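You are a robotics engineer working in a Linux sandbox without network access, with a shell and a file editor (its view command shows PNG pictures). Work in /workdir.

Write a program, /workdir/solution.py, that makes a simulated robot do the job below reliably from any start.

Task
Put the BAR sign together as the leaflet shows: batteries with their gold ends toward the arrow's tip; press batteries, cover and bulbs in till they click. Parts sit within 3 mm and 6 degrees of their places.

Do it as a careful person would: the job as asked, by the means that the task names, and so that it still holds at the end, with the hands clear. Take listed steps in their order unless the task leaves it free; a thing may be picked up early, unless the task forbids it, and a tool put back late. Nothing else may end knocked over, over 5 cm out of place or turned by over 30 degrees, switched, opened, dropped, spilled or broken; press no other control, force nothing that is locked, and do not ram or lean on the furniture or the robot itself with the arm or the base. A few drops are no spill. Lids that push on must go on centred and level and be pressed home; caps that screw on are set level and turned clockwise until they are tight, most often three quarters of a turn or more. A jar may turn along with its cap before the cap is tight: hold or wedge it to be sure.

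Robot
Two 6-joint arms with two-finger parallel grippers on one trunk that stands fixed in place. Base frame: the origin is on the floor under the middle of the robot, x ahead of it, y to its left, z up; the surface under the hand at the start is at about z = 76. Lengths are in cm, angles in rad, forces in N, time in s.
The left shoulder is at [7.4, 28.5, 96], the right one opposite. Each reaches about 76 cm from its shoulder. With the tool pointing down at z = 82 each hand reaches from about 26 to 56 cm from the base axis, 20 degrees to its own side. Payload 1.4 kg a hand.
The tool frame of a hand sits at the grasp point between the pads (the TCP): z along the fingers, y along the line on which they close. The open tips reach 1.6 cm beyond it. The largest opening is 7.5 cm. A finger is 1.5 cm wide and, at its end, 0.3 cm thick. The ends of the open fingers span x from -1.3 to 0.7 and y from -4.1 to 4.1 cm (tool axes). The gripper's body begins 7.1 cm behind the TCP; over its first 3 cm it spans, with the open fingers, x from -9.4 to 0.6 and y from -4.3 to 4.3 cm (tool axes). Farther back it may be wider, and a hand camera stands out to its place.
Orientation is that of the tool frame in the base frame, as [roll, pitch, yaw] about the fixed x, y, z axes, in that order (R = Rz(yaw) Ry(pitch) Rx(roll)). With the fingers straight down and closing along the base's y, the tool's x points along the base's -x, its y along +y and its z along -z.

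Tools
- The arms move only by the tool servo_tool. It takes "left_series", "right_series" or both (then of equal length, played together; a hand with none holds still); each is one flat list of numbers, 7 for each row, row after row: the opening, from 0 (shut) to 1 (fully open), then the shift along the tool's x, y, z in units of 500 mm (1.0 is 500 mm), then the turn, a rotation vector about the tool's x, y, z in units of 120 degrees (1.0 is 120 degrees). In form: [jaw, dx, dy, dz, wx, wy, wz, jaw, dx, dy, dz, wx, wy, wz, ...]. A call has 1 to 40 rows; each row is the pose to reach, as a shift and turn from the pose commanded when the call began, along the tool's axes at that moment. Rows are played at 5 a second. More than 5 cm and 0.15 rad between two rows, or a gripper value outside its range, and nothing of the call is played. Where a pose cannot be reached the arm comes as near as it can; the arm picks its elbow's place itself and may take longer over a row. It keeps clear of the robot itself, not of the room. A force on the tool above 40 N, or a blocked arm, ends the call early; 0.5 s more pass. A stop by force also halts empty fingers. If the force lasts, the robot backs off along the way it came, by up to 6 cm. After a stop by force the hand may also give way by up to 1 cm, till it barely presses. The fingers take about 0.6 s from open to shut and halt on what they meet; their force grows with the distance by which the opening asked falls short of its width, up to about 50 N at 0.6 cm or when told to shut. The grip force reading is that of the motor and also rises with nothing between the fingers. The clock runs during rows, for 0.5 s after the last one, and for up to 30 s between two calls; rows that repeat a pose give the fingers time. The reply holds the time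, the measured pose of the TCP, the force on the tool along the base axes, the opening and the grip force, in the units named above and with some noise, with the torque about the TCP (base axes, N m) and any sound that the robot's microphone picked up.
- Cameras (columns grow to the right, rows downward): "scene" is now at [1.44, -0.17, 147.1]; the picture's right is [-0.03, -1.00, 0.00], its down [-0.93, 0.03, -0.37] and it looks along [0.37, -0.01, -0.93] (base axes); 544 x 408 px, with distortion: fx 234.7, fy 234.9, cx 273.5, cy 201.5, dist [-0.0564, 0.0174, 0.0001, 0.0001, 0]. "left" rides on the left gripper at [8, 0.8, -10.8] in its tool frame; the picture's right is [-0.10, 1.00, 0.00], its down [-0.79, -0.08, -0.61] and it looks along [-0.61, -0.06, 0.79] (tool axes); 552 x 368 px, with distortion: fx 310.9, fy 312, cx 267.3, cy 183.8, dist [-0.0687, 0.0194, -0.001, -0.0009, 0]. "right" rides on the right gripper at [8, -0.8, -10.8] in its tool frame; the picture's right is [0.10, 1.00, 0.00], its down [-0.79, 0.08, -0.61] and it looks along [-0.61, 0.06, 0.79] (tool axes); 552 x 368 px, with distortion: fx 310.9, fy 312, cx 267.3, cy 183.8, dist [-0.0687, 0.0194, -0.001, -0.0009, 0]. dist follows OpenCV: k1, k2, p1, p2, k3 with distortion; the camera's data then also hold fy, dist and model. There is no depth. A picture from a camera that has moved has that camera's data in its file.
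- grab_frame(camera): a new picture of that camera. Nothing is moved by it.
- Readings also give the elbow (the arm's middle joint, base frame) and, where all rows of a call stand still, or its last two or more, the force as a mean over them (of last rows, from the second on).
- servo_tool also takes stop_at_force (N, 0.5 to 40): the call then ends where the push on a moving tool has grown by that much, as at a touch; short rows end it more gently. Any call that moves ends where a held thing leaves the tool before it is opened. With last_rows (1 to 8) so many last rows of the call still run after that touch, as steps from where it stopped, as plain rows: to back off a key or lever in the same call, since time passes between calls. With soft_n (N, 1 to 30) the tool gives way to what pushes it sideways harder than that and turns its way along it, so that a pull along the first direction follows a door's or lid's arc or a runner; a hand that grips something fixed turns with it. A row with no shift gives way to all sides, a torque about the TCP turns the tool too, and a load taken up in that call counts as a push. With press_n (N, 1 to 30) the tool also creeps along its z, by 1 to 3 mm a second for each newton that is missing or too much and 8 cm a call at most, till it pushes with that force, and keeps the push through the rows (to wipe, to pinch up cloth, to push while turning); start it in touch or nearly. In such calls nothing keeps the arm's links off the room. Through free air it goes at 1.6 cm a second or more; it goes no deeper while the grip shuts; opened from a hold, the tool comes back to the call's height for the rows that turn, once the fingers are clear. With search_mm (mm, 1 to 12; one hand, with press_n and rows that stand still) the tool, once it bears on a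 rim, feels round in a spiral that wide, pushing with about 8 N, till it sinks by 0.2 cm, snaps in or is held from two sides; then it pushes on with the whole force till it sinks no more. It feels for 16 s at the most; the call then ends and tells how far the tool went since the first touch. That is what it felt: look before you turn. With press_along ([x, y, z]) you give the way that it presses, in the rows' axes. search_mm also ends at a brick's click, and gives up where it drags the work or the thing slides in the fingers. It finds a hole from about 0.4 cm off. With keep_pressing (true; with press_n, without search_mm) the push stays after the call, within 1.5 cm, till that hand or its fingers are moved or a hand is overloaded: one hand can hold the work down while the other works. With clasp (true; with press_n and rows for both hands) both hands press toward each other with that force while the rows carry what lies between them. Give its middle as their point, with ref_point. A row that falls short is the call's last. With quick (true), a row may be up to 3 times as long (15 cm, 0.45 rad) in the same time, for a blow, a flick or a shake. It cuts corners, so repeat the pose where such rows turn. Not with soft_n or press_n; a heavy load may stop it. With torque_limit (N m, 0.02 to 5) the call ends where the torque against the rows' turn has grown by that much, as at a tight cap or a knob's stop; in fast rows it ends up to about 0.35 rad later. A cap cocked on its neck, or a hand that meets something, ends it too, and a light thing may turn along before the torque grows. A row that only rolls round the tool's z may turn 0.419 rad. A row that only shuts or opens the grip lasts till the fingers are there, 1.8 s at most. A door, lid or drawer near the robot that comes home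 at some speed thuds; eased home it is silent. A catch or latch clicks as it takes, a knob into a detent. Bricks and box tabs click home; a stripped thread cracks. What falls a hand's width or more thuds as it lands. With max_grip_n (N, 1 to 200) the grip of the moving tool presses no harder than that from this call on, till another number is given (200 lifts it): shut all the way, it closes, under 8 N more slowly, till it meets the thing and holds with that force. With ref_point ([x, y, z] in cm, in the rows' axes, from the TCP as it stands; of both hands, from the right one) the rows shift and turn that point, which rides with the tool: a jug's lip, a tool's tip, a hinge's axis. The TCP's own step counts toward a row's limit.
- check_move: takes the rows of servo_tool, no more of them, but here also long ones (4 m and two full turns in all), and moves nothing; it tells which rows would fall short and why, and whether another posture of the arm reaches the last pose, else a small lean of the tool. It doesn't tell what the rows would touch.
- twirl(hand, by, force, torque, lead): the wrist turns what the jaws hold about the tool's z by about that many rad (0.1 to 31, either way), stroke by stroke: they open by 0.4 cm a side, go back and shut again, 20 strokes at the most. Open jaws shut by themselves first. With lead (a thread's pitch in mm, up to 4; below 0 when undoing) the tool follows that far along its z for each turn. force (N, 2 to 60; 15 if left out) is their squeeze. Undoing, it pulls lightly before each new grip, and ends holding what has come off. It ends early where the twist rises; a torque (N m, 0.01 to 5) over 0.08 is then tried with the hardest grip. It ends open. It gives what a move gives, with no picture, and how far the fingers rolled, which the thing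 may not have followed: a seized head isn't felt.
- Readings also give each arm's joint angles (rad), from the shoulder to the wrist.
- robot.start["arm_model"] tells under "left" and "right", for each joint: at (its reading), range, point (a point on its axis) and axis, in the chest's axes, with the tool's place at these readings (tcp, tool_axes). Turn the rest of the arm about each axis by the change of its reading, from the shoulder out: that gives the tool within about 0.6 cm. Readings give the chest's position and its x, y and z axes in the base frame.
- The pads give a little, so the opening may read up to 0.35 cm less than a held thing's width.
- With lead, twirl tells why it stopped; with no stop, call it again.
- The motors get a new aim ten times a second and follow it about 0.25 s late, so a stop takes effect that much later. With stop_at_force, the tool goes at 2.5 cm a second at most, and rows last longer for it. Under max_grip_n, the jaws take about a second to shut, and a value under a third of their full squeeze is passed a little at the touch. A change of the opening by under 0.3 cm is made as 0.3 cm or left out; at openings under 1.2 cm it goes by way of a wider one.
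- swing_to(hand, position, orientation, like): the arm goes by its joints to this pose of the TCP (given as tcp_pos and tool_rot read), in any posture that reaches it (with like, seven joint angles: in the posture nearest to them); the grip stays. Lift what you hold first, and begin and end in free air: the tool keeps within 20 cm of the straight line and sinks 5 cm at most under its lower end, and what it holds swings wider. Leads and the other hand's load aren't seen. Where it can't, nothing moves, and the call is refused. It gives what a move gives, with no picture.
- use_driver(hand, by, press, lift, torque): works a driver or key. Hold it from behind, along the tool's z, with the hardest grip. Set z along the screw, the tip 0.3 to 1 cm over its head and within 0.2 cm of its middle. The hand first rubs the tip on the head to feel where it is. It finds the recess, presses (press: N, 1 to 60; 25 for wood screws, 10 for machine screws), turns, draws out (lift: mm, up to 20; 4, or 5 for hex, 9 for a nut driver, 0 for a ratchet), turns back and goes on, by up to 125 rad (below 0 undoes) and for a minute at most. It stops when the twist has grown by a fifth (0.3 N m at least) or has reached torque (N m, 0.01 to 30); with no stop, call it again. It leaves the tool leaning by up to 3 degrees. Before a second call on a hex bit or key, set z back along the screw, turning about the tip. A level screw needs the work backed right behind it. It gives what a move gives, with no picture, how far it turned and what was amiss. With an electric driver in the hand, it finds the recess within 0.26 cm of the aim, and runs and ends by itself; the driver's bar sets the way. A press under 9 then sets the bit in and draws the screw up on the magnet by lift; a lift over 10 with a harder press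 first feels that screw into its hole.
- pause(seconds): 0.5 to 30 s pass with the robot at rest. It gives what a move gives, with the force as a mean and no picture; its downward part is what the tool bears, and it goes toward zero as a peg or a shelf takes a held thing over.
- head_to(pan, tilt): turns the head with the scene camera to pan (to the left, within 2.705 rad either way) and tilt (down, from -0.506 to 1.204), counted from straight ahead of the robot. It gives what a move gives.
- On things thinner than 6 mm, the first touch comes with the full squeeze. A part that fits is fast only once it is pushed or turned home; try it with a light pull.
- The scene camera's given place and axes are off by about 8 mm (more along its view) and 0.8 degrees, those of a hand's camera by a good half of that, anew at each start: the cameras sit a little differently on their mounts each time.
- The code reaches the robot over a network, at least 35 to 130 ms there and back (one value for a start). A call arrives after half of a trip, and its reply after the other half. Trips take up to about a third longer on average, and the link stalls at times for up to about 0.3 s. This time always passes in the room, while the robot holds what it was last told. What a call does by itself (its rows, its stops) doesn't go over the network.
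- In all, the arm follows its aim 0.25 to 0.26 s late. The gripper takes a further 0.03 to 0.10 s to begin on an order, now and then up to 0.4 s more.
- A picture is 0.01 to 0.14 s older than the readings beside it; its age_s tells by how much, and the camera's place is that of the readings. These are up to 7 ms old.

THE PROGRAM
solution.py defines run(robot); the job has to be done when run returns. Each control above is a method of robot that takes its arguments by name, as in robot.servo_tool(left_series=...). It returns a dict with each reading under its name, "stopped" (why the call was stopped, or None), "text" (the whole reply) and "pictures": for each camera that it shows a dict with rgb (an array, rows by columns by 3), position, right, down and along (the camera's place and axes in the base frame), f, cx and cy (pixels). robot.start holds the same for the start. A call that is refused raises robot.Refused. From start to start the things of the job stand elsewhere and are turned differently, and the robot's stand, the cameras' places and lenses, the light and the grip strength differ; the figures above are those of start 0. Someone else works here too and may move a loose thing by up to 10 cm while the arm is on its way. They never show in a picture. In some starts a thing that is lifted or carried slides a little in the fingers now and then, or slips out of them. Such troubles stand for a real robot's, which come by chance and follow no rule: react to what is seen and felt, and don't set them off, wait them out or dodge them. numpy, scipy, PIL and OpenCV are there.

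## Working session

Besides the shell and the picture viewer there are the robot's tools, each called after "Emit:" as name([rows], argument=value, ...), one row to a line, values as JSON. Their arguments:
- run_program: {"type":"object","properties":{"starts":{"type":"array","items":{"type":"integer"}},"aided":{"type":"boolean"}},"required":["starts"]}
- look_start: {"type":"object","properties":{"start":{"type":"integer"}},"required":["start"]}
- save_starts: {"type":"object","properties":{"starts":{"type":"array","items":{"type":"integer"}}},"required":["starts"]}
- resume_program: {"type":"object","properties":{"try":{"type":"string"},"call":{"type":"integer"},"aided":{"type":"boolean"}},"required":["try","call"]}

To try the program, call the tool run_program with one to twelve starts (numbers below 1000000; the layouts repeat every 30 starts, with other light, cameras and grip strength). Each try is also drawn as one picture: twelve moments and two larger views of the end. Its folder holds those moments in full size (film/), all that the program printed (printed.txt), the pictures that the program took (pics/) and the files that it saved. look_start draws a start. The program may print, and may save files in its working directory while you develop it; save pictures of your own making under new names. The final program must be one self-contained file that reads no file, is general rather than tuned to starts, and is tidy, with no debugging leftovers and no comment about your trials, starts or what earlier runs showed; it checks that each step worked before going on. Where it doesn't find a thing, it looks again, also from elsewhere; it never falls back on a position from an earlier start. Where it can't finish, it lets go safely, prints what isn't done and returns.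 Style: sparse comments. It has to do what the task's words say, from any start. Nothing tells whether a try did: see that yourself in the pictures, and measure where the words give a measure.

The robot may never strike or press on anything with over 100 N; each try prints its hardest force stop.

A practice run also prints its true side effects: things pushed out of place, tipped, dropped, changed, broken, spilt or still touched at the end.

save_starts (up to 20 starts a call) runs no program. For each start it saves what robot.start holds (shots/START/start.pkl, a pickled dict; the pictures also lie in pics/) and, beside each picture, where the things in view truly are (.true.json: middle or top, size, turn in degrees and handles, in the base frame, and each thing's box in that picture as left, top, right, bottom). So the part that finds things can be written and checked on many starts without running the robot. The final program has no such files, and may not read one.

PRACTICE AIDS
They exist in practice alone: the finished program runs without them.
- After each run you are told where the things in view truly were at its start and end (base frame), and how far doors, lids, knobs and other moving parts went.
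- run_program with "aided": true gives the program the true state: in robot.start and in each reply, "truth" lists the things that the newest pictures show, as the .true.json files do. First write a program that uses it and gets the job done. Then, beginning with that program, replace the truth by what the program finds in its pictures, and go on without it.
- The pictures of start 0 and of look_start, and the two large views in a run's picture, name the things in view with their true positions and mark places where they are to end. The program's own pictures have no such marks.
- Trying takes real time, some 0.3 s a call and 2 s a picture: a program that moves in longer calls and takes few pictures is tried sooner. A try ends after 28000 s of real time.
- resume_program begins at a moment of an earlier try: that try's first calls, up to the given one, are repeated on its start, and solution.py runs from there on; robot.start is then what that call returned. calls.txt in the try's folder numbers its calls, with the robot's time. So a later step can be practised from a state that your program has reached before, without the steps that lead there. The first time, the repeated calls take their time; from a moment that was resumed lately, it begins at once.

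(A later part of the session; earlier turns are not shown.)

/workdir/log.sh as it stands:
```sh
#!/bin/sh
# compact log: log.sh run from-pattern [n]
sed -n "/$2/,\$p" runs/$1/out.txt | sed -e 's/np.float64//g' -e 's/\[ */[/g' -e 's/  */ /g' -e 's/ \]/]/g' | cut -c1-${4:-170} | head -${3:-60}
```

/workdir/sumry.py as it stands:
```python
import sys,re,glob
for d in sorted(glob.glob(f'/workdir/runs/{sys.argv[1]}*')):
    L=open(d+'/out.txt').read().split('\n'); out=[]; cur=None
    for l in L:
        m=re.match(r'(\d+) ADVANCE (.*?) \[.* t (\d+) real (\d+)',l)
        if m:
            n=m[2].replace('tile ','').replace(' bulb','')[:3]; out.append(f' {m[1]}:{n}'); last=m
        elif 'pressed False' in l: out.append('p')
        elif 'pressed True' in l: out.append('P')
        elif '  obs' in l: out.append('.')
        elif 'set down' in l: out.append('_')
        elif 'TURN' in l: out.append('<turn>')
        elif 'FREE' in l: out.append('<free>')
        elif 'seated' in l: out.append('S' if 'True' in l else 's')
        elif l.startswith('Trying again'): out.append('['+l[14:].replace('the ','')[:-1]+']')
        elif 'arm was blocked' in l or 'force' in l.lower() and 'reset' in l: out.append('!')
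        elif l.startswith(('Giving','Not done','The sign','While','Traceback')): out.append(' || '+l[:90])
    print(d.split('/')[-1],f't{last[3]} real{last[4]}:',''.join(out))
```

Emit:
run_program(starts=[31,32,35,36,38,42,46,48], aided=true)

```text
start 31: the program ran to its end; ended at 523 s after 342 calls; force stops 0; side effects: none; picture: runs/031_start31/film.png
truly, at the start (base frame, cm): cream letter tile middle [64.0, -18.9, 78.2], turned -102.0 degrees; yellow letter tile middle [72.0, -14.2, 78.2], turned 94.0 degrees; teal letter tile middle [63.6, -32.8, 78.2], turned 106.0 degrees; yellow globe bulb middle [48.9, -16.5, 79.9], turned -90.0 degrees; yellow globe bulb middle [54.7, -16.5, 79.9], turned -90.0 degrees; white globe bulb middle [48.9, -28.5, 79.9], turned -90.0 degrees; white globe bulb middle [54.7, -28.5, 79.9], turned -90.0 degrees; yellow globe bulb middle [54.7, -22.5, 79.9], turned -90.0 degrees; yellow globe bulb middle [54.7, -34.5, 79.9], turned -90.0 degrees; white globe bulb middle [48.9, -34.5, 79.9], turned -90.0 degrees; yellow globe bulb middle [48.9, -22.5, 79.9], turned -90.0 degrees; battery middle [42.7, 15.1, 76.7], turned -28.0 degrees; battery middle [45.5, 30.6, 77.9], turned 145.0 degrees; battery cover middle [76.8, -33.9, 77.9], turned 85.0 degrees; blunt pencil middle [47.5, -60.1, 76.4], turned -91.0 degrees; blunt pencil middle [49.7, -60.1, 76.4], turned -90.0 degrees
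truly, at the end (base frame, cm): cream letter tile middle [39.9, -30.6, 77.0], turned -22.0 degrees; yellow letter tile middle [40.3, -18.8, 77.0], turned 46.0 degrees; teal letter tile middle [40.1, -42.6, 77.0], turned 135.0 degrees; yellow globe bulb middle [48.9, -16.5, 79.9], turned -90.0 degrees; yellow globe bulb middle [54.7, -16.5, 79.9], turned -90.0 degrees; white globe bulb middle [48.9, -28.5, 79.9], turned -90.0 degrees; white globe bulb middle [56.0, -42.5, 78.0], turned 122.0 degrees; yellow globe bulb middle [54.7, -22.5, 79.9], turned -90.0 degrees; yellow globe bulb middle [51.1, -42.5, 78.0], turned -104.0 degrees; white globe bulb middle [48.9, -34.5, 79.9], turned -90.0 degrees; yellow globe bulb middle [48.9, -22.5, 79.9], turned -90.0 degrees; battery middle [62.5, 33.4, 79.9], turned -90.0 degrees; battery middle [59.5, 33.4, 80.0], turned -90.0 degrees; battery cover middle [84.1, -37.1, 77.0], turned 51.0 degrees; teal t-shirt middle [34.1, 73.9, 79.1], its own corners (two of the hem, then the upper outer ends) [[30.9, 72.8, 76.9], [33.5, 72.1, 76.1], [39.9, 65.3, 76.1], [31.4, 83.9, 76.2]], the middle of its top edge [38.5, 75.6, 76.2], 21% lying open; blunt pencil middle [47.5, -60.1, 76.4], turned -91.0 degrees
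truly, parts that move: coin tube rack slides from 0 (shut) to 40 (open) mm: -0 at the start, -0 to -0 on the way, -0 at the end; coin sorter crank turns from 0 (shut) to 360 (open) degrees: -0 at the start, -0 to -0 on the way, -0 at the end; top right desk drawer slides from 0 (shut) to 297 (open) mm: 0 at the start, 0 to 0 on the way, 0 at the end

start 32: the program ran to its end; ended at 882 s after 479 calls; force stops 0; side effects: none; picture: runs/031_start32/film.png
truly, at the start (base frame, cm): cream letter tile middle [56.7, -32.0, 78.2], turned -90.0 degrees; yellow letter tile middle [62.4, -23.8, 78.2], turned 58.0 degrees; teal letter tile middle [57.9, -41.6, 78.2], turned -141.0 degrees; yellow globe bulb middle [43.9, -21.5, 79.9], turned -90.0 degrees; yellow globe bulb middle [49.7, -21.5, 79.9], turned -90.0 degrees; white globe bulb middle [43.9, -33.5, 79.9], turned -90.0 degrees; white globe bulb middle [49.7, -33.5, 79.9], turned -90.0 degrees; yellow globe bulb middle [49.7, -27.5, 79.9], turned -90.0 degrees; yellow globe bulb middle [49.7, -39.5, 79.9], turned -90.0 degrees; white globe bulb middle [43.9, -39.5, 79.9], turned -90.0 degrees; yellow globe bulb middle [43.9, -27.5, 79.9], turned -90.0 degrees; battery middle [43.7, 17.0, 77.9], turned -90.0 degrees; battery middle [35.5, 22.1, 76.7], turned 91.0 degrees; battery cover middle [69.8, -40.9, 78.2], turned -80.0 degrees; blunt pencil middle [42.5, -65.1, 76.4], turned -91.0 degrees; blunt pencil middle [44.7, -65.1, 76.4], turned -90.0 degrees
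truly, at the end (base frame, cm): cream letter tile middle [56.0, 20.9, 80.0], turned -90.0 degrees; yellow letter tile middle [56.0, 15.5, 80.0], turned -90.0 degrees; teal letter tile middle [56.0, 10.1, 80.0], turned -90.0 degrees; yellow globe bulb middle [62.0, 5.5, 81.2], turned -30.0 degrees; yellow globe bulb middle [56.0, 0.1, 81.2], turned -75.0 degrees; white globe bulb middle [61.0, 15.1, 81.2], turned -1.0 degrees; white globe bulb middle [51.0, 15.1, 81.2], turned 0.0 degrees; yellow globe bulb middle [50.0, 5.5, 81.2], turned -60.0 degrees; yellow globe bulb middle [51.0, 23.6, 81.2], turned 28.0 degrees; white globe bulb middle [56.0, 4.9, 81.2], turned 1.0 degrees; yellow globe bulb middle [61.0, 23.6, 81.2], turned -15.0 degrees; battery cover middle [56.0, 28.4, 80.1], turned 91.0 degrees; teal t-shirt middle [29.1, 68.9, 79.1], its own corners (two of the hem, then the upper outer ends) [[25.9, 67.8, 76.9], [28.5, 67.1, 76.1], [34.9, 60.3, 76.1], [26.4, 78.9, 76.2]], the middle of its top edge [33.5, 70.6, 76.2], 21% lying open; blunt pencil middle [42.5, -65.1, 76.4], turned -91.0 degrees; blunt pencil middle [44.7, -65.1, 76.4], turned -90.0 degrees; folded booklet middle [51.0, 58.0, 76.1], turned 5.0 degrees
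truly, parts that move: coin tube rack slides from 0 (shut) to 40 (open) mm: -0 at the start, -0 to -0 on the way, -0 at the end; coin sorter crank turns from 0 (shut) to 360 (open) degrees: -0 at the start, -0 to -0 on the way, -0 at the end

start 35: the program ran to its end; ended at 971 s after 541 calls; force stops 0; side effects: none; picture: runs/031_start35/film.png
truly, at the start (base frame, cm): cream letter tile middle [71.3, -33.0, 78.2], turned -177.0 degrees; yellow letter tile middle [62.3, -27.9, 78.2], turned 156.0 degrees; teal letter tile middle [61.7, -45.0, 78.2], turned -90.0 degrees; yellow globe bulb middle [48.9, -26.5, 79.9], turned -90.0 degrees; yellow globe bulb middle [54.7, -26.5, 79.9], turned -90.0 degrees; white globe bulb middle [48.9, -38.5, 79.9], turned -90.0 degrees; white globe bulb middle [54.7, -38.5, 79.9], turned -90.0 degrees; yellow globe bulb middle [54.7, -32.5, 79.9], turned -90.0 degrees; yellow globe bulb middle [54.7, -44.5, 79.9], turned -90.0 degrees; white globe bulb middle [48.9, -44.5, 79.9], turned -90.0 degrees; yellow globe bulb middle [48.9, -32.5, 79.9], turned -90.0 degrees; battery middle [48.7, 12.0, 77.9], turned -90.0 degrees; battery middle [43.3, 17.5, 76.7], turned 85.0 degrees; battery cover middle [70.1, -49.5, 78.1], turned -4.0 degrees; arrow sign middle [61.0, 9.9, 78.8], turned -90.0 degrees; green project board middle [60.5, -10.5, 77.5], turned -90.0 degrees
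truly, at the end (base frame, cm): cream letter tile middle [60.9, 15.9, 80.0], turned -90.0 degrees; yellow letter tile middle [60.9, 10.5, 80.0], turned -90.0 degrees; teal letter tile middle [60.9, 5.1, 80.0], turned -90.0 degrees; yellow globe bulb middle [65.9, 18.6, 81.2], turned 2.0 degrees; yellow globe bulb middle [54.9, 0.5, 81.2], turned -59.0 degrees; white globe bulb middle [65.9, 10.1, 81.2], turned -27.0 degrees; white globe bulb middle [55.9, 10.1, 81.2], turned -14.0 degrees; yellow globe bulb middle [66.9, 0.5, 81.2], turned 2.0 degrees; yellow globe bulb middle [55.9, 18.6, 81.2], turned 16.0 degrees; white globe bulb middle [60.9, -0.1, 81.2], turned 1.0 degrees; yellow globe bulb middle [60.8, -4.9, 81.2], turned -120.0 degrees; battery cover middle [60.9, 23.4, 80.1], turned 90.0 degrees; teal t-shirt middle [34.1, 63.9, 79.1], its own corners (two of the hem, then the upper outer ends) [[30.9, 62.8, 76.9], [33.5, 62.1, 76.1], [39.9, 55.3, 76.1], [31.4, 73.9, 76.2]], the middle of its top edge [38.5, 65.6, 76.2], 21% lying open; folded booklet middle [56.0, 53.0, 76.1], turned 5.0 degrees; blunt pencil middle [47.5, -70.1, 76.4], turned -91.0 degrees; top left desk drawer middle [35.5, 59.6, 59.5], slid to 0.0 (shut 0.0, open 29.7)
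truly, parts that move: coin tube rack slides from 0 (shut) to 40 (open) mm: -0 at the start, -0 to -0 on the way, -0 at the end; top left desk drawer slides from 0 (shut) to 297 (open) mm: 0 at the start, 0 to 0 on the way, 0 at the end; coin sorter crank turns from 0 (shut) to 360 (open) degrees: -0 at the start, -0 to -0 on the way, -0 at the end; top right desk drawer slides from 0 (shut) to 297 (open) mm: 0 at the start, 0 to 0 on the way, 0 at the end

start 36: the program ran to its end; ended at 912 s after 479 calls; force stops 0; side effects: none; picture: runs/031_start36/film.png
truly, at the start (base frame, cm): cream letter tile middle [56.7, -32.0, 78.2], turned -90.0 degrees; yellow letter tile middle [61.1, -23.2, 78.2], turned 35.0 degrees; teal letter tile middle [55.2, -38.9, 78.2], turned -93.0 degrees; yellow globe bulb middle [43.9, -21.5, 79.9], turned -90.0 degrees; yellow globe bulb middle [49.7, -21.5, 79.9], turned -90.0 degrees; white globe bulb middle [43.9, -33.5, 79.9], turned -90.0 degrees; white globe bulb middle [49.7, -33.5, 79.9], turned -90.0 degrees; yellow globe bulb middle [49.7, -27.5, 79.9], turned -90.0 degrees; yellow globe bulb middle [49.7, -39.5, 79.9], turned -90.0 degrees; white globe bulb middle [43.9, -39.5, 79.9], turned -90.0 degrees; yellow globe bulb middle [43.9, -27.5, 79.9], turned -90.0 degrees; battery middle [37.8, 17.2, 76.7], turned 159.0 degrees; battery middle [37.5, 29.9, 76.7], turned 78.0 degrees; battery cover middle [70.4, -42.1, 78.0], turned -22.0 degrees; blunt pencil middle [42.5, -65.1, 76.4], turned -91.0 degrees; blunt pencil middle [44.7, -65.1, 76.4], turned -90.0 degrees
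truly, at the end (base frame, cm): cream letter tile middle [56.0, 21.0, 80.0], turned -90.0 degrees; yellow letter tile middle [55.9, 15.5, 80.0], turned -90.0 degrees; teal letter tile middle [56.0, 10.1, 80.0], turned -90.0 degrees; yellow globe bulb middle [62.0, 5.5, 81.2], turned -29.0 degrees; yellow globe bulb middle [56.0, 0.1, 81.2], turned -60.0 degrees; white globe bulb middle [61.0, 15.1, 81.2], turned 151.0 degrees; white globe bulb middle [51.0, 15.1, 81.2], turned -45.0 degrees; yellow globe bulb middle [50.0, 5.5, 81.2], turned -45.0 degrees; yellow globe bulb middle [51.0, 23.6, 81.2], turned 118.0 degrees; white globe bulb middle [56.0, 4.9, 81.2], turned 2.0 degrees; yellow globe bulb middle [61.0, 23.6, 81.2], turned -15.0 degrees; battery cover middle [56.0, 28.4, 80.1], turned 90.0 degrees; teal t-shirt middle [29.1, 68.9, 79.1], its own corners (two of the hem, then the upper outer ends) [[25.9, 67.8, 76.9], [28.5, 67.1, 76.1], [34.9, 60.3, 76.1], [26.4, 78.9, 76.2]], the middle of its top edge [33.5, 70.6, 76.2], 21% lying open; blunt pencil middle [42.5, -65.1, 76.4], turned -91.0 degrees; blunt pencil middle [44.7, -65.1, 76.4], turned -90.0 degrees; folded booklet middle [51.0, 58.0, 76.1], turned 5.0 degrees
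truly, parts that move: coin tube rack slides from 0 (shut) to 40 (open) mm: -0 at the start, -0 to -0 on the way, -0 at the end; coin sorter crank turns from 0 (shut) to 360 (open) degrees: -0 at the start, -0 to -0 on the way, -0 at the end

start 38: the program ran to its end; ended at 899 s after 487 calls; force stops 0; side effects: none; picture: runs/031_start38/film.png
truly, at the start (base frame, cm): cream letter tile middle [71.5, -25.9, 78.2], turned 61.0 degrees; yellow letter tile middle [62.3, -30.5, 78.2], turned -82.0 degrees; teal letter tile middle [65.2, -49.8, 78.0], turned 27.0 degrees; yellow globe bulb middle [48.9, -26.5, 79.9], turned -90.0 degrees; yellow globe bulb middle [54.7, -26.5, 79.9], turned -90.0 degrees; white globe bulb middle [48.9, -38.5, 79.9], turned -90.0 degrees; white globe bulb middle [54.7, -38.5, 79.9], turned -90.0 degrees; yellow globe bulb middle [54.7, -32.5, 79.9], turned -90.0 degrees; yellow globe bulb middle [54.7, -44.5, 79.9], turned -90.0 degrees; white globe bulb middle [48.9, -44.5, 79.9], turned -90.0 degrees; yellow globe bulb middle [48.9, -32.5, 79.9], turned -90.0 degrees; battery middle [43.4, 12.4, 77.3], turned -154.0 degrees; battery middle [39.7, 21.7, 76.7], turned 122.0 degrees; battery cover middle [76.4, -44.4, 78.0], turned 85.0 degrees; blunt pencil middle [47.5, -70.1, 76.4], turned -91.0 degrees; blunt pencil middle [49.7, -70.1, 76.4], turned -90.0 degrees
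truly, at the end (base frame, cm): cream letter tile middle [60.9, 15.9, 80.0], turned -90.0 degrees; yellow letter tile middle [60.9, 10.5, 80.0], turned -90.0 degrees; teal letter tile middle [60.9, 5.1, 80.0], turned -90.0 degrees; yellow globe bulb middle [67.0, 0.5, 81.2], turned -15.0 degrees; yellow globe bulb middle [61.0, -4.9, 81.2], turned -74.0 degrees; white globe bulb middle [66.0, 10.1, 81.2], turned -28.0 degrees; white globe bulb middle [56.0, 10.1, 81.2], turned 1.0 degrees; yellow globe bulb middle [55.0, 0.5, 81.2], turned -44.0 degrees; yellow globe bulb middle [56.0, 18.6, 81.2], turned 15.0 degrees; white globe bulb middle [61.0, -0.1, 81.2], turned -15.0 degrees; yellow globe bulb middle [66.0, 18.6, 81.2], turned -43.0 degrees; battery cover middle [61.0, 23.4, 80.1], turned -90.0 degrees; teal t-shirt middle [34.1, 63.9, 79.1], its own corners (two of the hem, then the upper outer ends) [[30.9, 62.8, 76.9], [33.5, 62.1, 76.1], [39.9, 55.3, 76.1], [31.4, 73.9, 76.2]], the middle of its top edge [38.5, 65.6, 76.2], 21% lying open; folded booklet middle [56.0, 53.0, 76.1], turned 5.0 degrees; top left desk drawer middle [35.5, 59.6, 59.5], slid to 0.0 (shut 0.0, open 29.7); blunt pencil middle [47.5, -70.1, 76.4], turned -91.0 degrees
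truly, parts that move: coin tube rack slides from 0 (shut) to 40 (open) mm: -0 at the start, -0 to -0 on the way, -0 at the end; coin sorter crank turns from 0 (shut) to 360 (open) degrees: -0 at the start, -0 to -0 on the way, -0 at the end; top left desk drawer slides from 0 (shut) to 297 (open) mm: 0 at the start, 0 to 0 on the way, 0 at the end

start 42: the program ran to its end; ended at 952 s after 506 calls; force stops 0; side effects: none; picture: runs/031_start42/film.png
truly, at the start (base frame, cm): cream letter tile middle [61.4, -16.0, 78.2], turned -128.0 degrees; yellow letter tile middle [71.8, -15.3, 78.2], turned 160.0 degrees; teal letter tile middle [64.8, -38.9, 78.2], turned 3.0 degrees; yellow globe bulb middle [48.9, -16.5, 79.9], turned -90.0 degrees; yellow globe bulb middle [54.7, -16.5, 79.9], turned -90.0 degrees; white globe bulb middle [48.9, -28.5, 79.9], turned -90.0 degrees; white globe bulb middle [54.7, -28.5, 79.9], turned -90.0 degrees; yellow globe bulb middle [54.7, -22.5, 79.9], turned -90.0 degrees; yellow globe bulb middle [54.7, -34.5, 79.9], turned -90.0 degrees; white globe bulb middle [48.9, -34.5, 79.9], turned -90.0 degrees; yellow globe bulb middle [48.9, -22.5, 79.9], turned -90.0 degrees; battery middle [41.0, 34.9, 76.7], turned -175.0 degrees; battery cover middle [73.7, -35.5, 78.2], turned -102.0 degrees; blunt pencil middle [47.5, -60.1, 76.4], turned -91.0 degrees; blunt pencil middle [49.7, -60.1, 76.4], turned -90.0 degrees; expired member card middle [57.0, -54.0, 76.0], turned -85.0 degrees
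truly, at the end (base frame, cm): cream letter tile middle [61.0, 25.8, 80.0], turned -89.0 degrees; yellow letter tile middle [61.1, 20.4, 80.0], turned -89.0 degrees; teal letter tile middle [61.1, 15.0, 80.0], turned -89.0 degrees; yellow globe bulb middle [67.2, 10.5, 81.2], turned -46.0 degrees; yellow globe bulb middle [61.2, 5.0, 81.2], turned -60.0 degrees; white globe bulb middle [66.1, 20.0, 81.2], turned -27.0 degrees; white globe bulb middle [56.1, 19.9, 81.2], turned 16.0 degrees; yellow globe bulb middle [55.2, 10.3, 81.2], turned -61.0 degrees; yellow globe bulb middle [56.0, 28.4, 81.2], turned -16.0 degrees; white globe bulb middle [61.2, 9.8, 81.2], turned -27.0 degrees; yellow globe bulb middle [66.0, 28.5, 81.2], turned -28.0 degrees; battery cover middle [61.0, 33.3, 80.1], turned -89.0 degrees; teal t-shirt middle [34.1, 73.9, 79.1], its own corners (two of the hem, then the upper outer ends) [[30.9, 72.8, 76.9], [33.5, 72.1, 76.1], [39.9, 65.3, 76.1], [31.4, 83.9, 76.2]], the middle of its top edge [38.5, 75.6, 76.2], 21% lying open; blunt pencil middle [47.5, -60.1, 76.4], turned -91.0 degrees; blunt pencil middle [49.7, -60.1, 76.4], turned -90.0 degrees; top right desk drawer middle [35.5, -52.0, 59.5], slid to 0.0 (shut 0.0, open 29.7)
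truly, parts that move: coin tube rack slides from 0 (shut) to 40 (open) mm: -0 at the start, -0 to -0 on the way, -0 at the end; coin sorter crank turns from 0 (shut) to 360 (open) degrees: -0 at the start, -0 to -0 on the way, -0 at the end; top right desk drawer slides from 0 (shut) to 297 (open) mm: 0 at the start, 0 to 0 on the way, 0 at the end

start 46: the program ran to its end; ended at 923 s after 487 calls; force stops 0; side effects: none; picture: runs/031_start46/film.png
truly, at the start (base frame, cm): cream letter tile middle [63.0, -22.8, 78.2], turned -90.0 degrees; yellow letter tile middle [64.6, -13.8, 78.2], turned -126.0 degrees; teal letter tile middle [62.4, -31.4, 78.2], turned -124.0 degrees; yellow globe bulb middle [48.9, -16.5, 79.9], turned -90.0 degrees; yellow globe bulb middle [54.7, -16.5, 79.9], turned -90.0 degrees; white globe bulb middle [48.9, -28.5, 79.9], turned -90.0 degrees; white globe bulb middle [54.7, -28.5, 79.9], turned -90.0 degrees; yellow globe bulb middle [54.7, -22.5, 79.9], turned -90.0 degrees; yellow globe bulb middle [54.7, -34.5, 79.9], turned -90.0 degrees; white globe bulb middle [48.9, -34.5, 79.9], turned -90.0 degrees; yellow globe bulb middle [48.9, -22.5, 79.9], turned -90.0 degrees; battery middle [38.9, 24.3, 76.7], turned 162.0 degrees; battery middle [41.3, 30.3, 76.7], turned -100.0 degrees; battery cover middle [74.1, -36.8, 78.1], turned -178.0 degrees; blunt pencil middle [47.5, -60.1, 76.4], turned -91.0 degrees; blunt pencil middle [49.7, -60.1, 76.4], turned -90.0 degrees
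truly, at the end (base frame, cm): cream letter tile middle [61.0, 25.9, 80.0], turned -90.0 degrees; yellow letter tile middle [61.0, 20.5, 80.0], turned -90.0 degrees; teal letter tile middle [60.9, 15.1, 80.0], turned -90.0 degrees; yellow globe bulb middle [67.0, 10.5, 81.2], turned -45.0 degrees; yellow globe bulb middle [61.0, 5.1, 81.2], turned -61.0 degrees; white globe bulb middle [66.0, 20.1, 81.2], turned 14.0 degrees; white globe bulb middle [56.0, 20.1, 81.2], turned 0.0 degrees; yellow globe bulb middle [55.0, 10.5, 81.2], turned -61.0 degrees; yellow globe bulb middle [56.0, 28.6, 81.2], turned -1.0 degrees; white globe bulb middle [61.0, 9.9, 81.2], turned -1.0 degrees; yellow globe bulb middle [66.0, 28.6, 81.2], turned 0.0 degrees; battery cover middle [61.0, 33.4, 80.1], turned -90.0 degrees; teal t-shirt middle [34.1, 73.9, 79.1], its own corners (two of the hem, then the upper outer ends) [[30.9, 72.8, 76.9], [33.5, 72.1, 76.1], [39.9, 65.3, 76.1], [31.4, 83.9, 76.2]], the middle of its top edge [38.5, 75.6, 76.2], 21% lying open; blunt pencil middle [47.5, -60.1, 76.4], turned -91.0 degrees; blunt pencil middle [49.7, -60.1, 76.4], turned -90.0 degrees; top right desk drawer middle [35.5, -52.0, 59.5], slid to 0.0 (shut 0.0, open 29.7)
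truly, parts that move: coin tube rack slides from 0 (shut) to 40 (open) mm: -0 at the start, -0 to -0 on the way, -0 at the end; coin sorter crank turns from 0 (shut) to 360 (open) degrees: -0 at the start, -0 to -0 on the way, -0 at the end; top right desk drawer slides from 0 (shut) to 297 (open) mm: 0 at the start, 0 to 0 on the way, 0 at the end

start 48: the program ran to its end; ended at 1095 s after 563 calls; force stops 0; side effects: none; picture: runs/031_start48/film.png
truly, at the start (base frame, cm): cream letter tile middle [62.1, -37.7, 78.2], turned -129.0 degrees; yellow letter tile middle [69.6, -18.8, 78.2], turned -175.0 degrees; teal letter tile middle [60.7, -19.5, 78.2], turned 144.0 degrees; yellow globe bulb middle [48.9, -16.5, 79.9], turned -90.0 degrees; yellow globe bulb middle [54.7, -16.5, 79.9], turned -90.0 degrees; white globe bulb middle [48.9, -28.5, 79.9], turned -90.0 degrees; white globe bulb middle [54.7, -28.5, 79.9], turned -90.0 degrees; yellow globe bulb middle [54.7, -22.5, 79.9], turned -90.0 degrees; yellow globe bulb middle [54.7, -34.5, 79.9], turned -90.0 degrees; white globe bulb middle [48.9, -34.5, 79.9], turned -90.0 degrees; yellow globe bulb middle [48.9, -22.5, 79.9], turned -90.0 degrees; battery middle [37.5, 36.6, 76.7], turned 61.0 degrees; battery cover middle [76.2, -33.4, 78.1], turned -59.0 degrees; blunt pencil middle [47.5, -60.1, 76.4], turned -91.0 degrees; blunt pencil middle [49.7, -60.1, 76.4], turned -90.0 degrees; green project board middle [60.5, -0.5, 77.5], turned -90.0 degrees
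truly, at the end (base frame, cm): cream letter tile middle [60.9, 25.9, 80.0], turned -90.0 degrees; yellow letter tile middle [60.9, 20.6, 80.0], turned -90.0 degrees; teal letter tile middle [60.9, 15.2, 80.0], turned -90.0 degrees; yellow globe bulb middle [67.0, 10.5, 81.2], turned -45.0 degrees; yellow globe bulb middle [61.0, 5.1, 81.2], turned -75.0 degrees; white globe bulb middle [66.0, 20.1, 81.2], turned 165.0 degrees; white globe bulb middle [56.0, 20.1, 81.2], turned -44.0 degrees; yellow globe bulb middle [55.0, 10.5, 81.2], turned -59.0 degrees; yellow globe bulb middle [55.9, 28.6, 81.2], turned 0.0 degrees; white globe bulb middle [61.0, 9.9, 81.2], turned -45.0 degrees; yellow globe bulb middle [65.9, 28.6, 81.2], turned -28.0 degrees; battery cover middle [60.9, 33.4, 80.1], turned -90.0 degrees; teal t-shirt middle [34.1, 73.9, 79.1], its own corners (two of the hem, then the upper outer ends) [[30.9, 72.8, 76.9], [33.5, 72.2, 76.1], [39.9, 65.3, 76.1], [31.4, 83.9, 76.2]], the middle of its top edge [38.4, 75.6, 76.2], 21% lying open; blunt pencil middle [47.5, -60.1, 76.4], turned -91.0 degrees; blunt pencil middle [49.7, -60.1, 76.4], turned -90.0 degrees; top right desk drawer middle [35.5, -52.0, 59.5], slid to 0.0 (shut 0.0, open 29.7)
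truly, parts that move: coin tube rack slides from 0 (shut) to 40 (open) mm: -0 at the start, -0 to -0 on the way, 0 at the end; coin sorter crank turns from 0 (shut) to 360 (open) degrees: -0 at the start, -0 to -0 on the way, -0 at the end; top right desk drawer slides from 0 (shut) to 297 (open) mm: 0 at the start, 0 to 0 on the way, 0 at the end
```

```bash
cd /workdir && python3 sumry.py 031 && ./log.sh 031_start31 'ADVANCE cover' 80 220
```

```text
031_start31 t501 real583:  30:bat...P 54:bat...P 75:cov<free><turn>_ 95:cov<free><turn>_ 111:cov<free><turn>_ 127:cov<free><turn>_ 143:cov<free><turn>_ 159:cov<free><turn>_ 173:cov<free><turn>_ 187:cov<free><turn>_ 201:cov<free><turn>_ 215:cov<free><turn>_ 229:cov<free><turn>_ 243:cov<free><turn>_ 257:cov<free><turn>_ 271:cov<free><turn>_ 285:cov<free><turn>_ 299:cov<free><turn>_ 313:cov<free><turn>_ 327:cov<free><turn>_ || Giving up: the cover is not in its place. || Not done: cover, tile B, tile A, tile R, white bulb, white bulb, white bulb, yellow bulb, 
031_start32 t841 real976:  30:bat...P 55:bat...P 77:cov_ 98:cov...P 119:B_ 136:B...S 155:A_ 170:A...S 189:R_ 204:R...S 223:whi_ 240:whi...P 261:whi...P 284:whi_ 300:whi...P 321:yel.....P 351:yel_ 368:yel...P 389:yel...P 412:yel.....P 440:yel_ 456:yel...P || The sign is assembled.
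031_start35 t929 real1075:  31:bat_ 50:bat...P 70:bat...P 91:cov_ 111:cov...P 132:B[tile B is not where it was] 140:B<free>_ 162:B_ 176:B...S 195:A_ 210:A...S 229:R_ 244:R.....S 269:whi_ 286:whi...P 307:whi_ 330:whi...P 351:whi_ 368:whi...P 389:yel...P 410:yel_ 426:yel....P 449:yel...P 472:yel......P 502:yel_ 518:yel...P || The sign is assembled.
031_start36 t868 real1001:  30:bat...P 58:bat...P 80:cov_ 101:cov...P 124:B_ 141:B...S 160:A_ 175:A...S 194:R_ 209:R....S 230:whi_ 248:whi...P 269:whi....P 294:whi_ 310:whi...P 331:yel...P 356:yel_ 373:yel...P 394:yel...P 417:yel...P 439:yel_ 456:yel...P || The sign is assembled.
031_start38 t857 real1024:  30:bat.....P 62:bat...P 83:cov_ 101:cov...P 122:B_ 142:B...S 161:A_ 177:A...S 196:R_ 211:R...S 230:whi_ 247:whi...P 269:whi.....P 298:whi_ 314:whi...P 335:yel....P 360:yel_ 376:yel...P 397:yel...P 420:yel.....P 448:yel_ 464:yel...P || The sign is assembled.
031_start42 t904 real1040:  31:bat...P 55:bat...P 79:cov_ 97:cov...P 118:B_ 137:B...S 156:A_ 171:A...S 190:R_ 205:R...S 224:whi_ 241:whi......P 270:whi_ 287:whi.....P 314:whi_ 331:whi...P 352:yel....P 378:yel_ 395:yel...P 416:yel...P 441:yel...P 463:yel_ 479:yel.....P || The sign is assembled.
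031_start46 t879 real1024:  30:bat...P 57:bat...P 79:cov_ 97:cov...P 118:B_ 137:B...S 156:A_ 171:A...S 190:R_ 205:R...S 224:whi_ 241:whi...P 262:whi_ 279:whi...P 300:whi_ 317:whi...P 338:yel...P 362:yel_ 379:yel...P 400:yel...P 426:yel...P 448:yel_ 464:yel...P || The sign is assembled.
031_start48 t1045 real1160:  31:bat...P 55:bat...P 79:cov<free><turn> 93:cov<free>_ 110:cov 112:cov<free><turn> 118:cov_ 135:cov...P 156:B_ 171:B...S 190:A_ 207:A...S 226:R_ 241:R...S 260:whi_ 278:whi...P 299:whi_ 316:whi...P 338:whi_ 355:whi...P 376:yel....P 402:yel_ 419:yel.......P 450:yel.....P 480:yel_ 496:yel...P 517:yel_ 534:yel.....P || The sign is assembled.
75 ADVANCE cover [-13.27 0.] t 135 real 183
77 spot cover nofit T[83.2, -36.8, 77.0] y51 t0
79 spot cover 80/0.98 [84.04 -39.69 76.87] y-130 t1 T[84.1, -37.1, 77.0] y51 t0
79 plan cover None
79 FREE cover
79 TURN cover
81 spot tile R 110/0.87 [63.76 -35.26 78.08] y105 t1 T[63.6, -32.8, 78.2] y106 t0
83 spot tile R 122/0.96 [63.28 -35.35 78.14] y105 t1 T[63.6, -32.8, 78.2] y106 t0
84 landed [-0.04 -0.01 0.02]
87 held 95/0.94 d[0.08 -0.01 -0.03] [0. -0.1 0.3] w4.28 at [0.42 -0.01 1.47]
87 set down aside
89 held 97/0.96 d[0.01 0.01 -0.02] [-0.2 -0.2 -0.2] w4.28 at [0.43 -0. 1.44]
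95 spot tile R 125/0.98 [39.28 -44.98 76.98] y135 t0 T[40.1, -42.6, 77.0] y135 t0
95 ADVANCE cover [-13.27 0.] t 176 real 228
95 plan cover None
95 FREE cover
95 TURN cover
97 spot tile A 104/1.00 [71.75 -16.81 78.06] y94 t1 T[72.0, -14.2, 78.2] y94 t0
99 spot tile A 93/0.89 [72.06 -16.75 78.09] y94 t1 T[72.0, -14.2, 78.2] y94 t0
100 landed [-0.16 0.1 -0.]
103 held 61/0.76 d[-0.19 -0.16 0.09] [2.6 -0.7 0.3] w4.28 at [-0.49 -0.16 2.9]
103 set down aside
105 held 59/0.74 d[0.03 0.05 0.07] [-0.6 1.5 -0.1] w4.28 at [-0.46 -0.11 2.96]
111 spot tile A 95/0.91 [39.61 -21.18 77.05] y46 t1 T[40.3, -18.8, 77.0] y46 t0
111 ADVANCE cover [-13.27 0.] t 207 real 266
111 plan cover None
111 FREE cover
111 TURN cover
113 spot tile B 139/1.00 [63.72 -21.41 78.02] y-101 t0 T[64.0, -18.9, 78.2] y-102 t0
115 spot tile B 132/0.95 [64.04 -21.35 78.05] y-102 t0 T[64.0, -18.9, 78.2] y-102 t0
116 landed [-0. 0.08 0.05]
119 held 97/0.88 d[-0.13 -0.01 -0.19] [-0.1 -0.3 -0.1] w4.28 at [0.25 -0.01 1.33]
119 set down aside
121 held 85/0.77 d[0. -0. -0.02] [0. -0.2 0.1] w4.28 at [0.25 -0.02 1.31]
127 spot tile B 130/0.94 [39.24 -32.87 76.95] y-22 t1 T[39.9, -30.6, 77.0] y-22 t0
127 ADVANCE cover [-13.27 0.] t 233 real 299
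127 plan cover None
127 FREE cover
127 TURN cover
129 spot yellow bulb 49/0.94 [54.33 -36.95 80.8] y-90 t1 T[54.7, -34.5, 79.9] y-90 t0
131 spot yellow bulb 48/0.96 [54.35 -36.99 80.75] y5 t1 T[54.7, -34.5, 79.9] y-90 t0
132 landed [-0. 0.08 -0.01]
135 held 37/0.90 d[0.02 -0.02 -0.17] [0.3 -0.3 0.] w2.36 at [-0.1 -0.02 0.42]
135 set down aside
137 held 29/0.71 d[0. -0.01 -0.] [0.9 -0.4 0.] w2.36 at [-0.1 -0.03 0.41]
143 spot yellow bulb 54/0.96 [50.51 -45.03 79.06] y-14 t0 T[51.1, -42.5, 78.0] y-104 t0
143 ADVANCE cover [-13.27 0.] t 260 real 329
143 plan cover None
143 FREE cover
143 TURN cover
145 spot white bulb 52/1.00 [54.36 -31.01 80.78] y-90 t1 T[54.7, -28.5, 79.9] y-90 t0
147 spot white bulb 52/1.00 [54.2 -30.86 80.87] y-7 t2 T[54.7, -28.5, 79.9] y-90 t0
148 landed [-0.05 0.05 -0.02]
151 held 40/0.85 d[0.15 -0.01 -0.14] [0.3 -1.6 -0.] w2.36 at [-0.1 -0.01 0.45]
151 set down aside
153 held 38/0.84 d[-0.02 -0.01 0.08] [0.5 -0.5 -0.1] w2.34 at [-0.13 -0.03 0.52]
159 spot white bulb 56/0.90 [55.62 -44.97 79.03] y-110 t2 T[55.6, -42.7, 78.0] y-180 t0
159 ADVANCE cover [-13.27 0.] t 287 real 359
159 plan cover None
159 FREE cover
159 TURN cover
161 spot white bulb 59/0.89 [54.96 -45.22 79.08] y0 t0 T[55.6, -42.7, 78.0] y-180 t0
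162 landed [-0.01 0.07 -0.01]
165 held 42/0.91 d[0.24 -0.02 -0.04] [0.3 -1.3 -0.1] w2.32 at [0.01 -0.02 0.56]
165 set down aside
167 held 41/0.89 d[0.01 -0.01 -0.02] [0. 0. -0.] w2.34 at [0.02 -0.03 0.54]
173 spot white bulb 59/0.89 [55.66 -44.84 79.18] y0 t1 T[56.3, -42.5, 78.0] y-180 t0
173 ADVANCE cover [-13.27 0.] t 308 real 382
173 plan cover None
173 FREE cover
173 TURN cover
175 spot white bulb 60/0.91 [55.6 -44.86 79.17] y-8 t1 T[56.3, -42.5, 78.0] y-180 t0
176 landed [-0.07 0.06 0.07]
179 held 40/0.87 d[0.11 -0.03 -0.01] [0.2 -1.5 -0.1] w2.28 at [-0.15 -0.03 0.68]
179 set down aside
181 held 41/0.89 d[0.01 0. -0.01] [0.1 -0.2 -0.] w2.28 at [-0.14 -0.03 0.66]
187 spot white bulb 58/0.88 [55.5 -44.87 79.03] y-7 t0 T[56.0, -42.5, 78.0] y180 t0
187 ADVANCE cover [-13.27 0.] t 326 real 403
187 plan cover None
187 FREE cover
```

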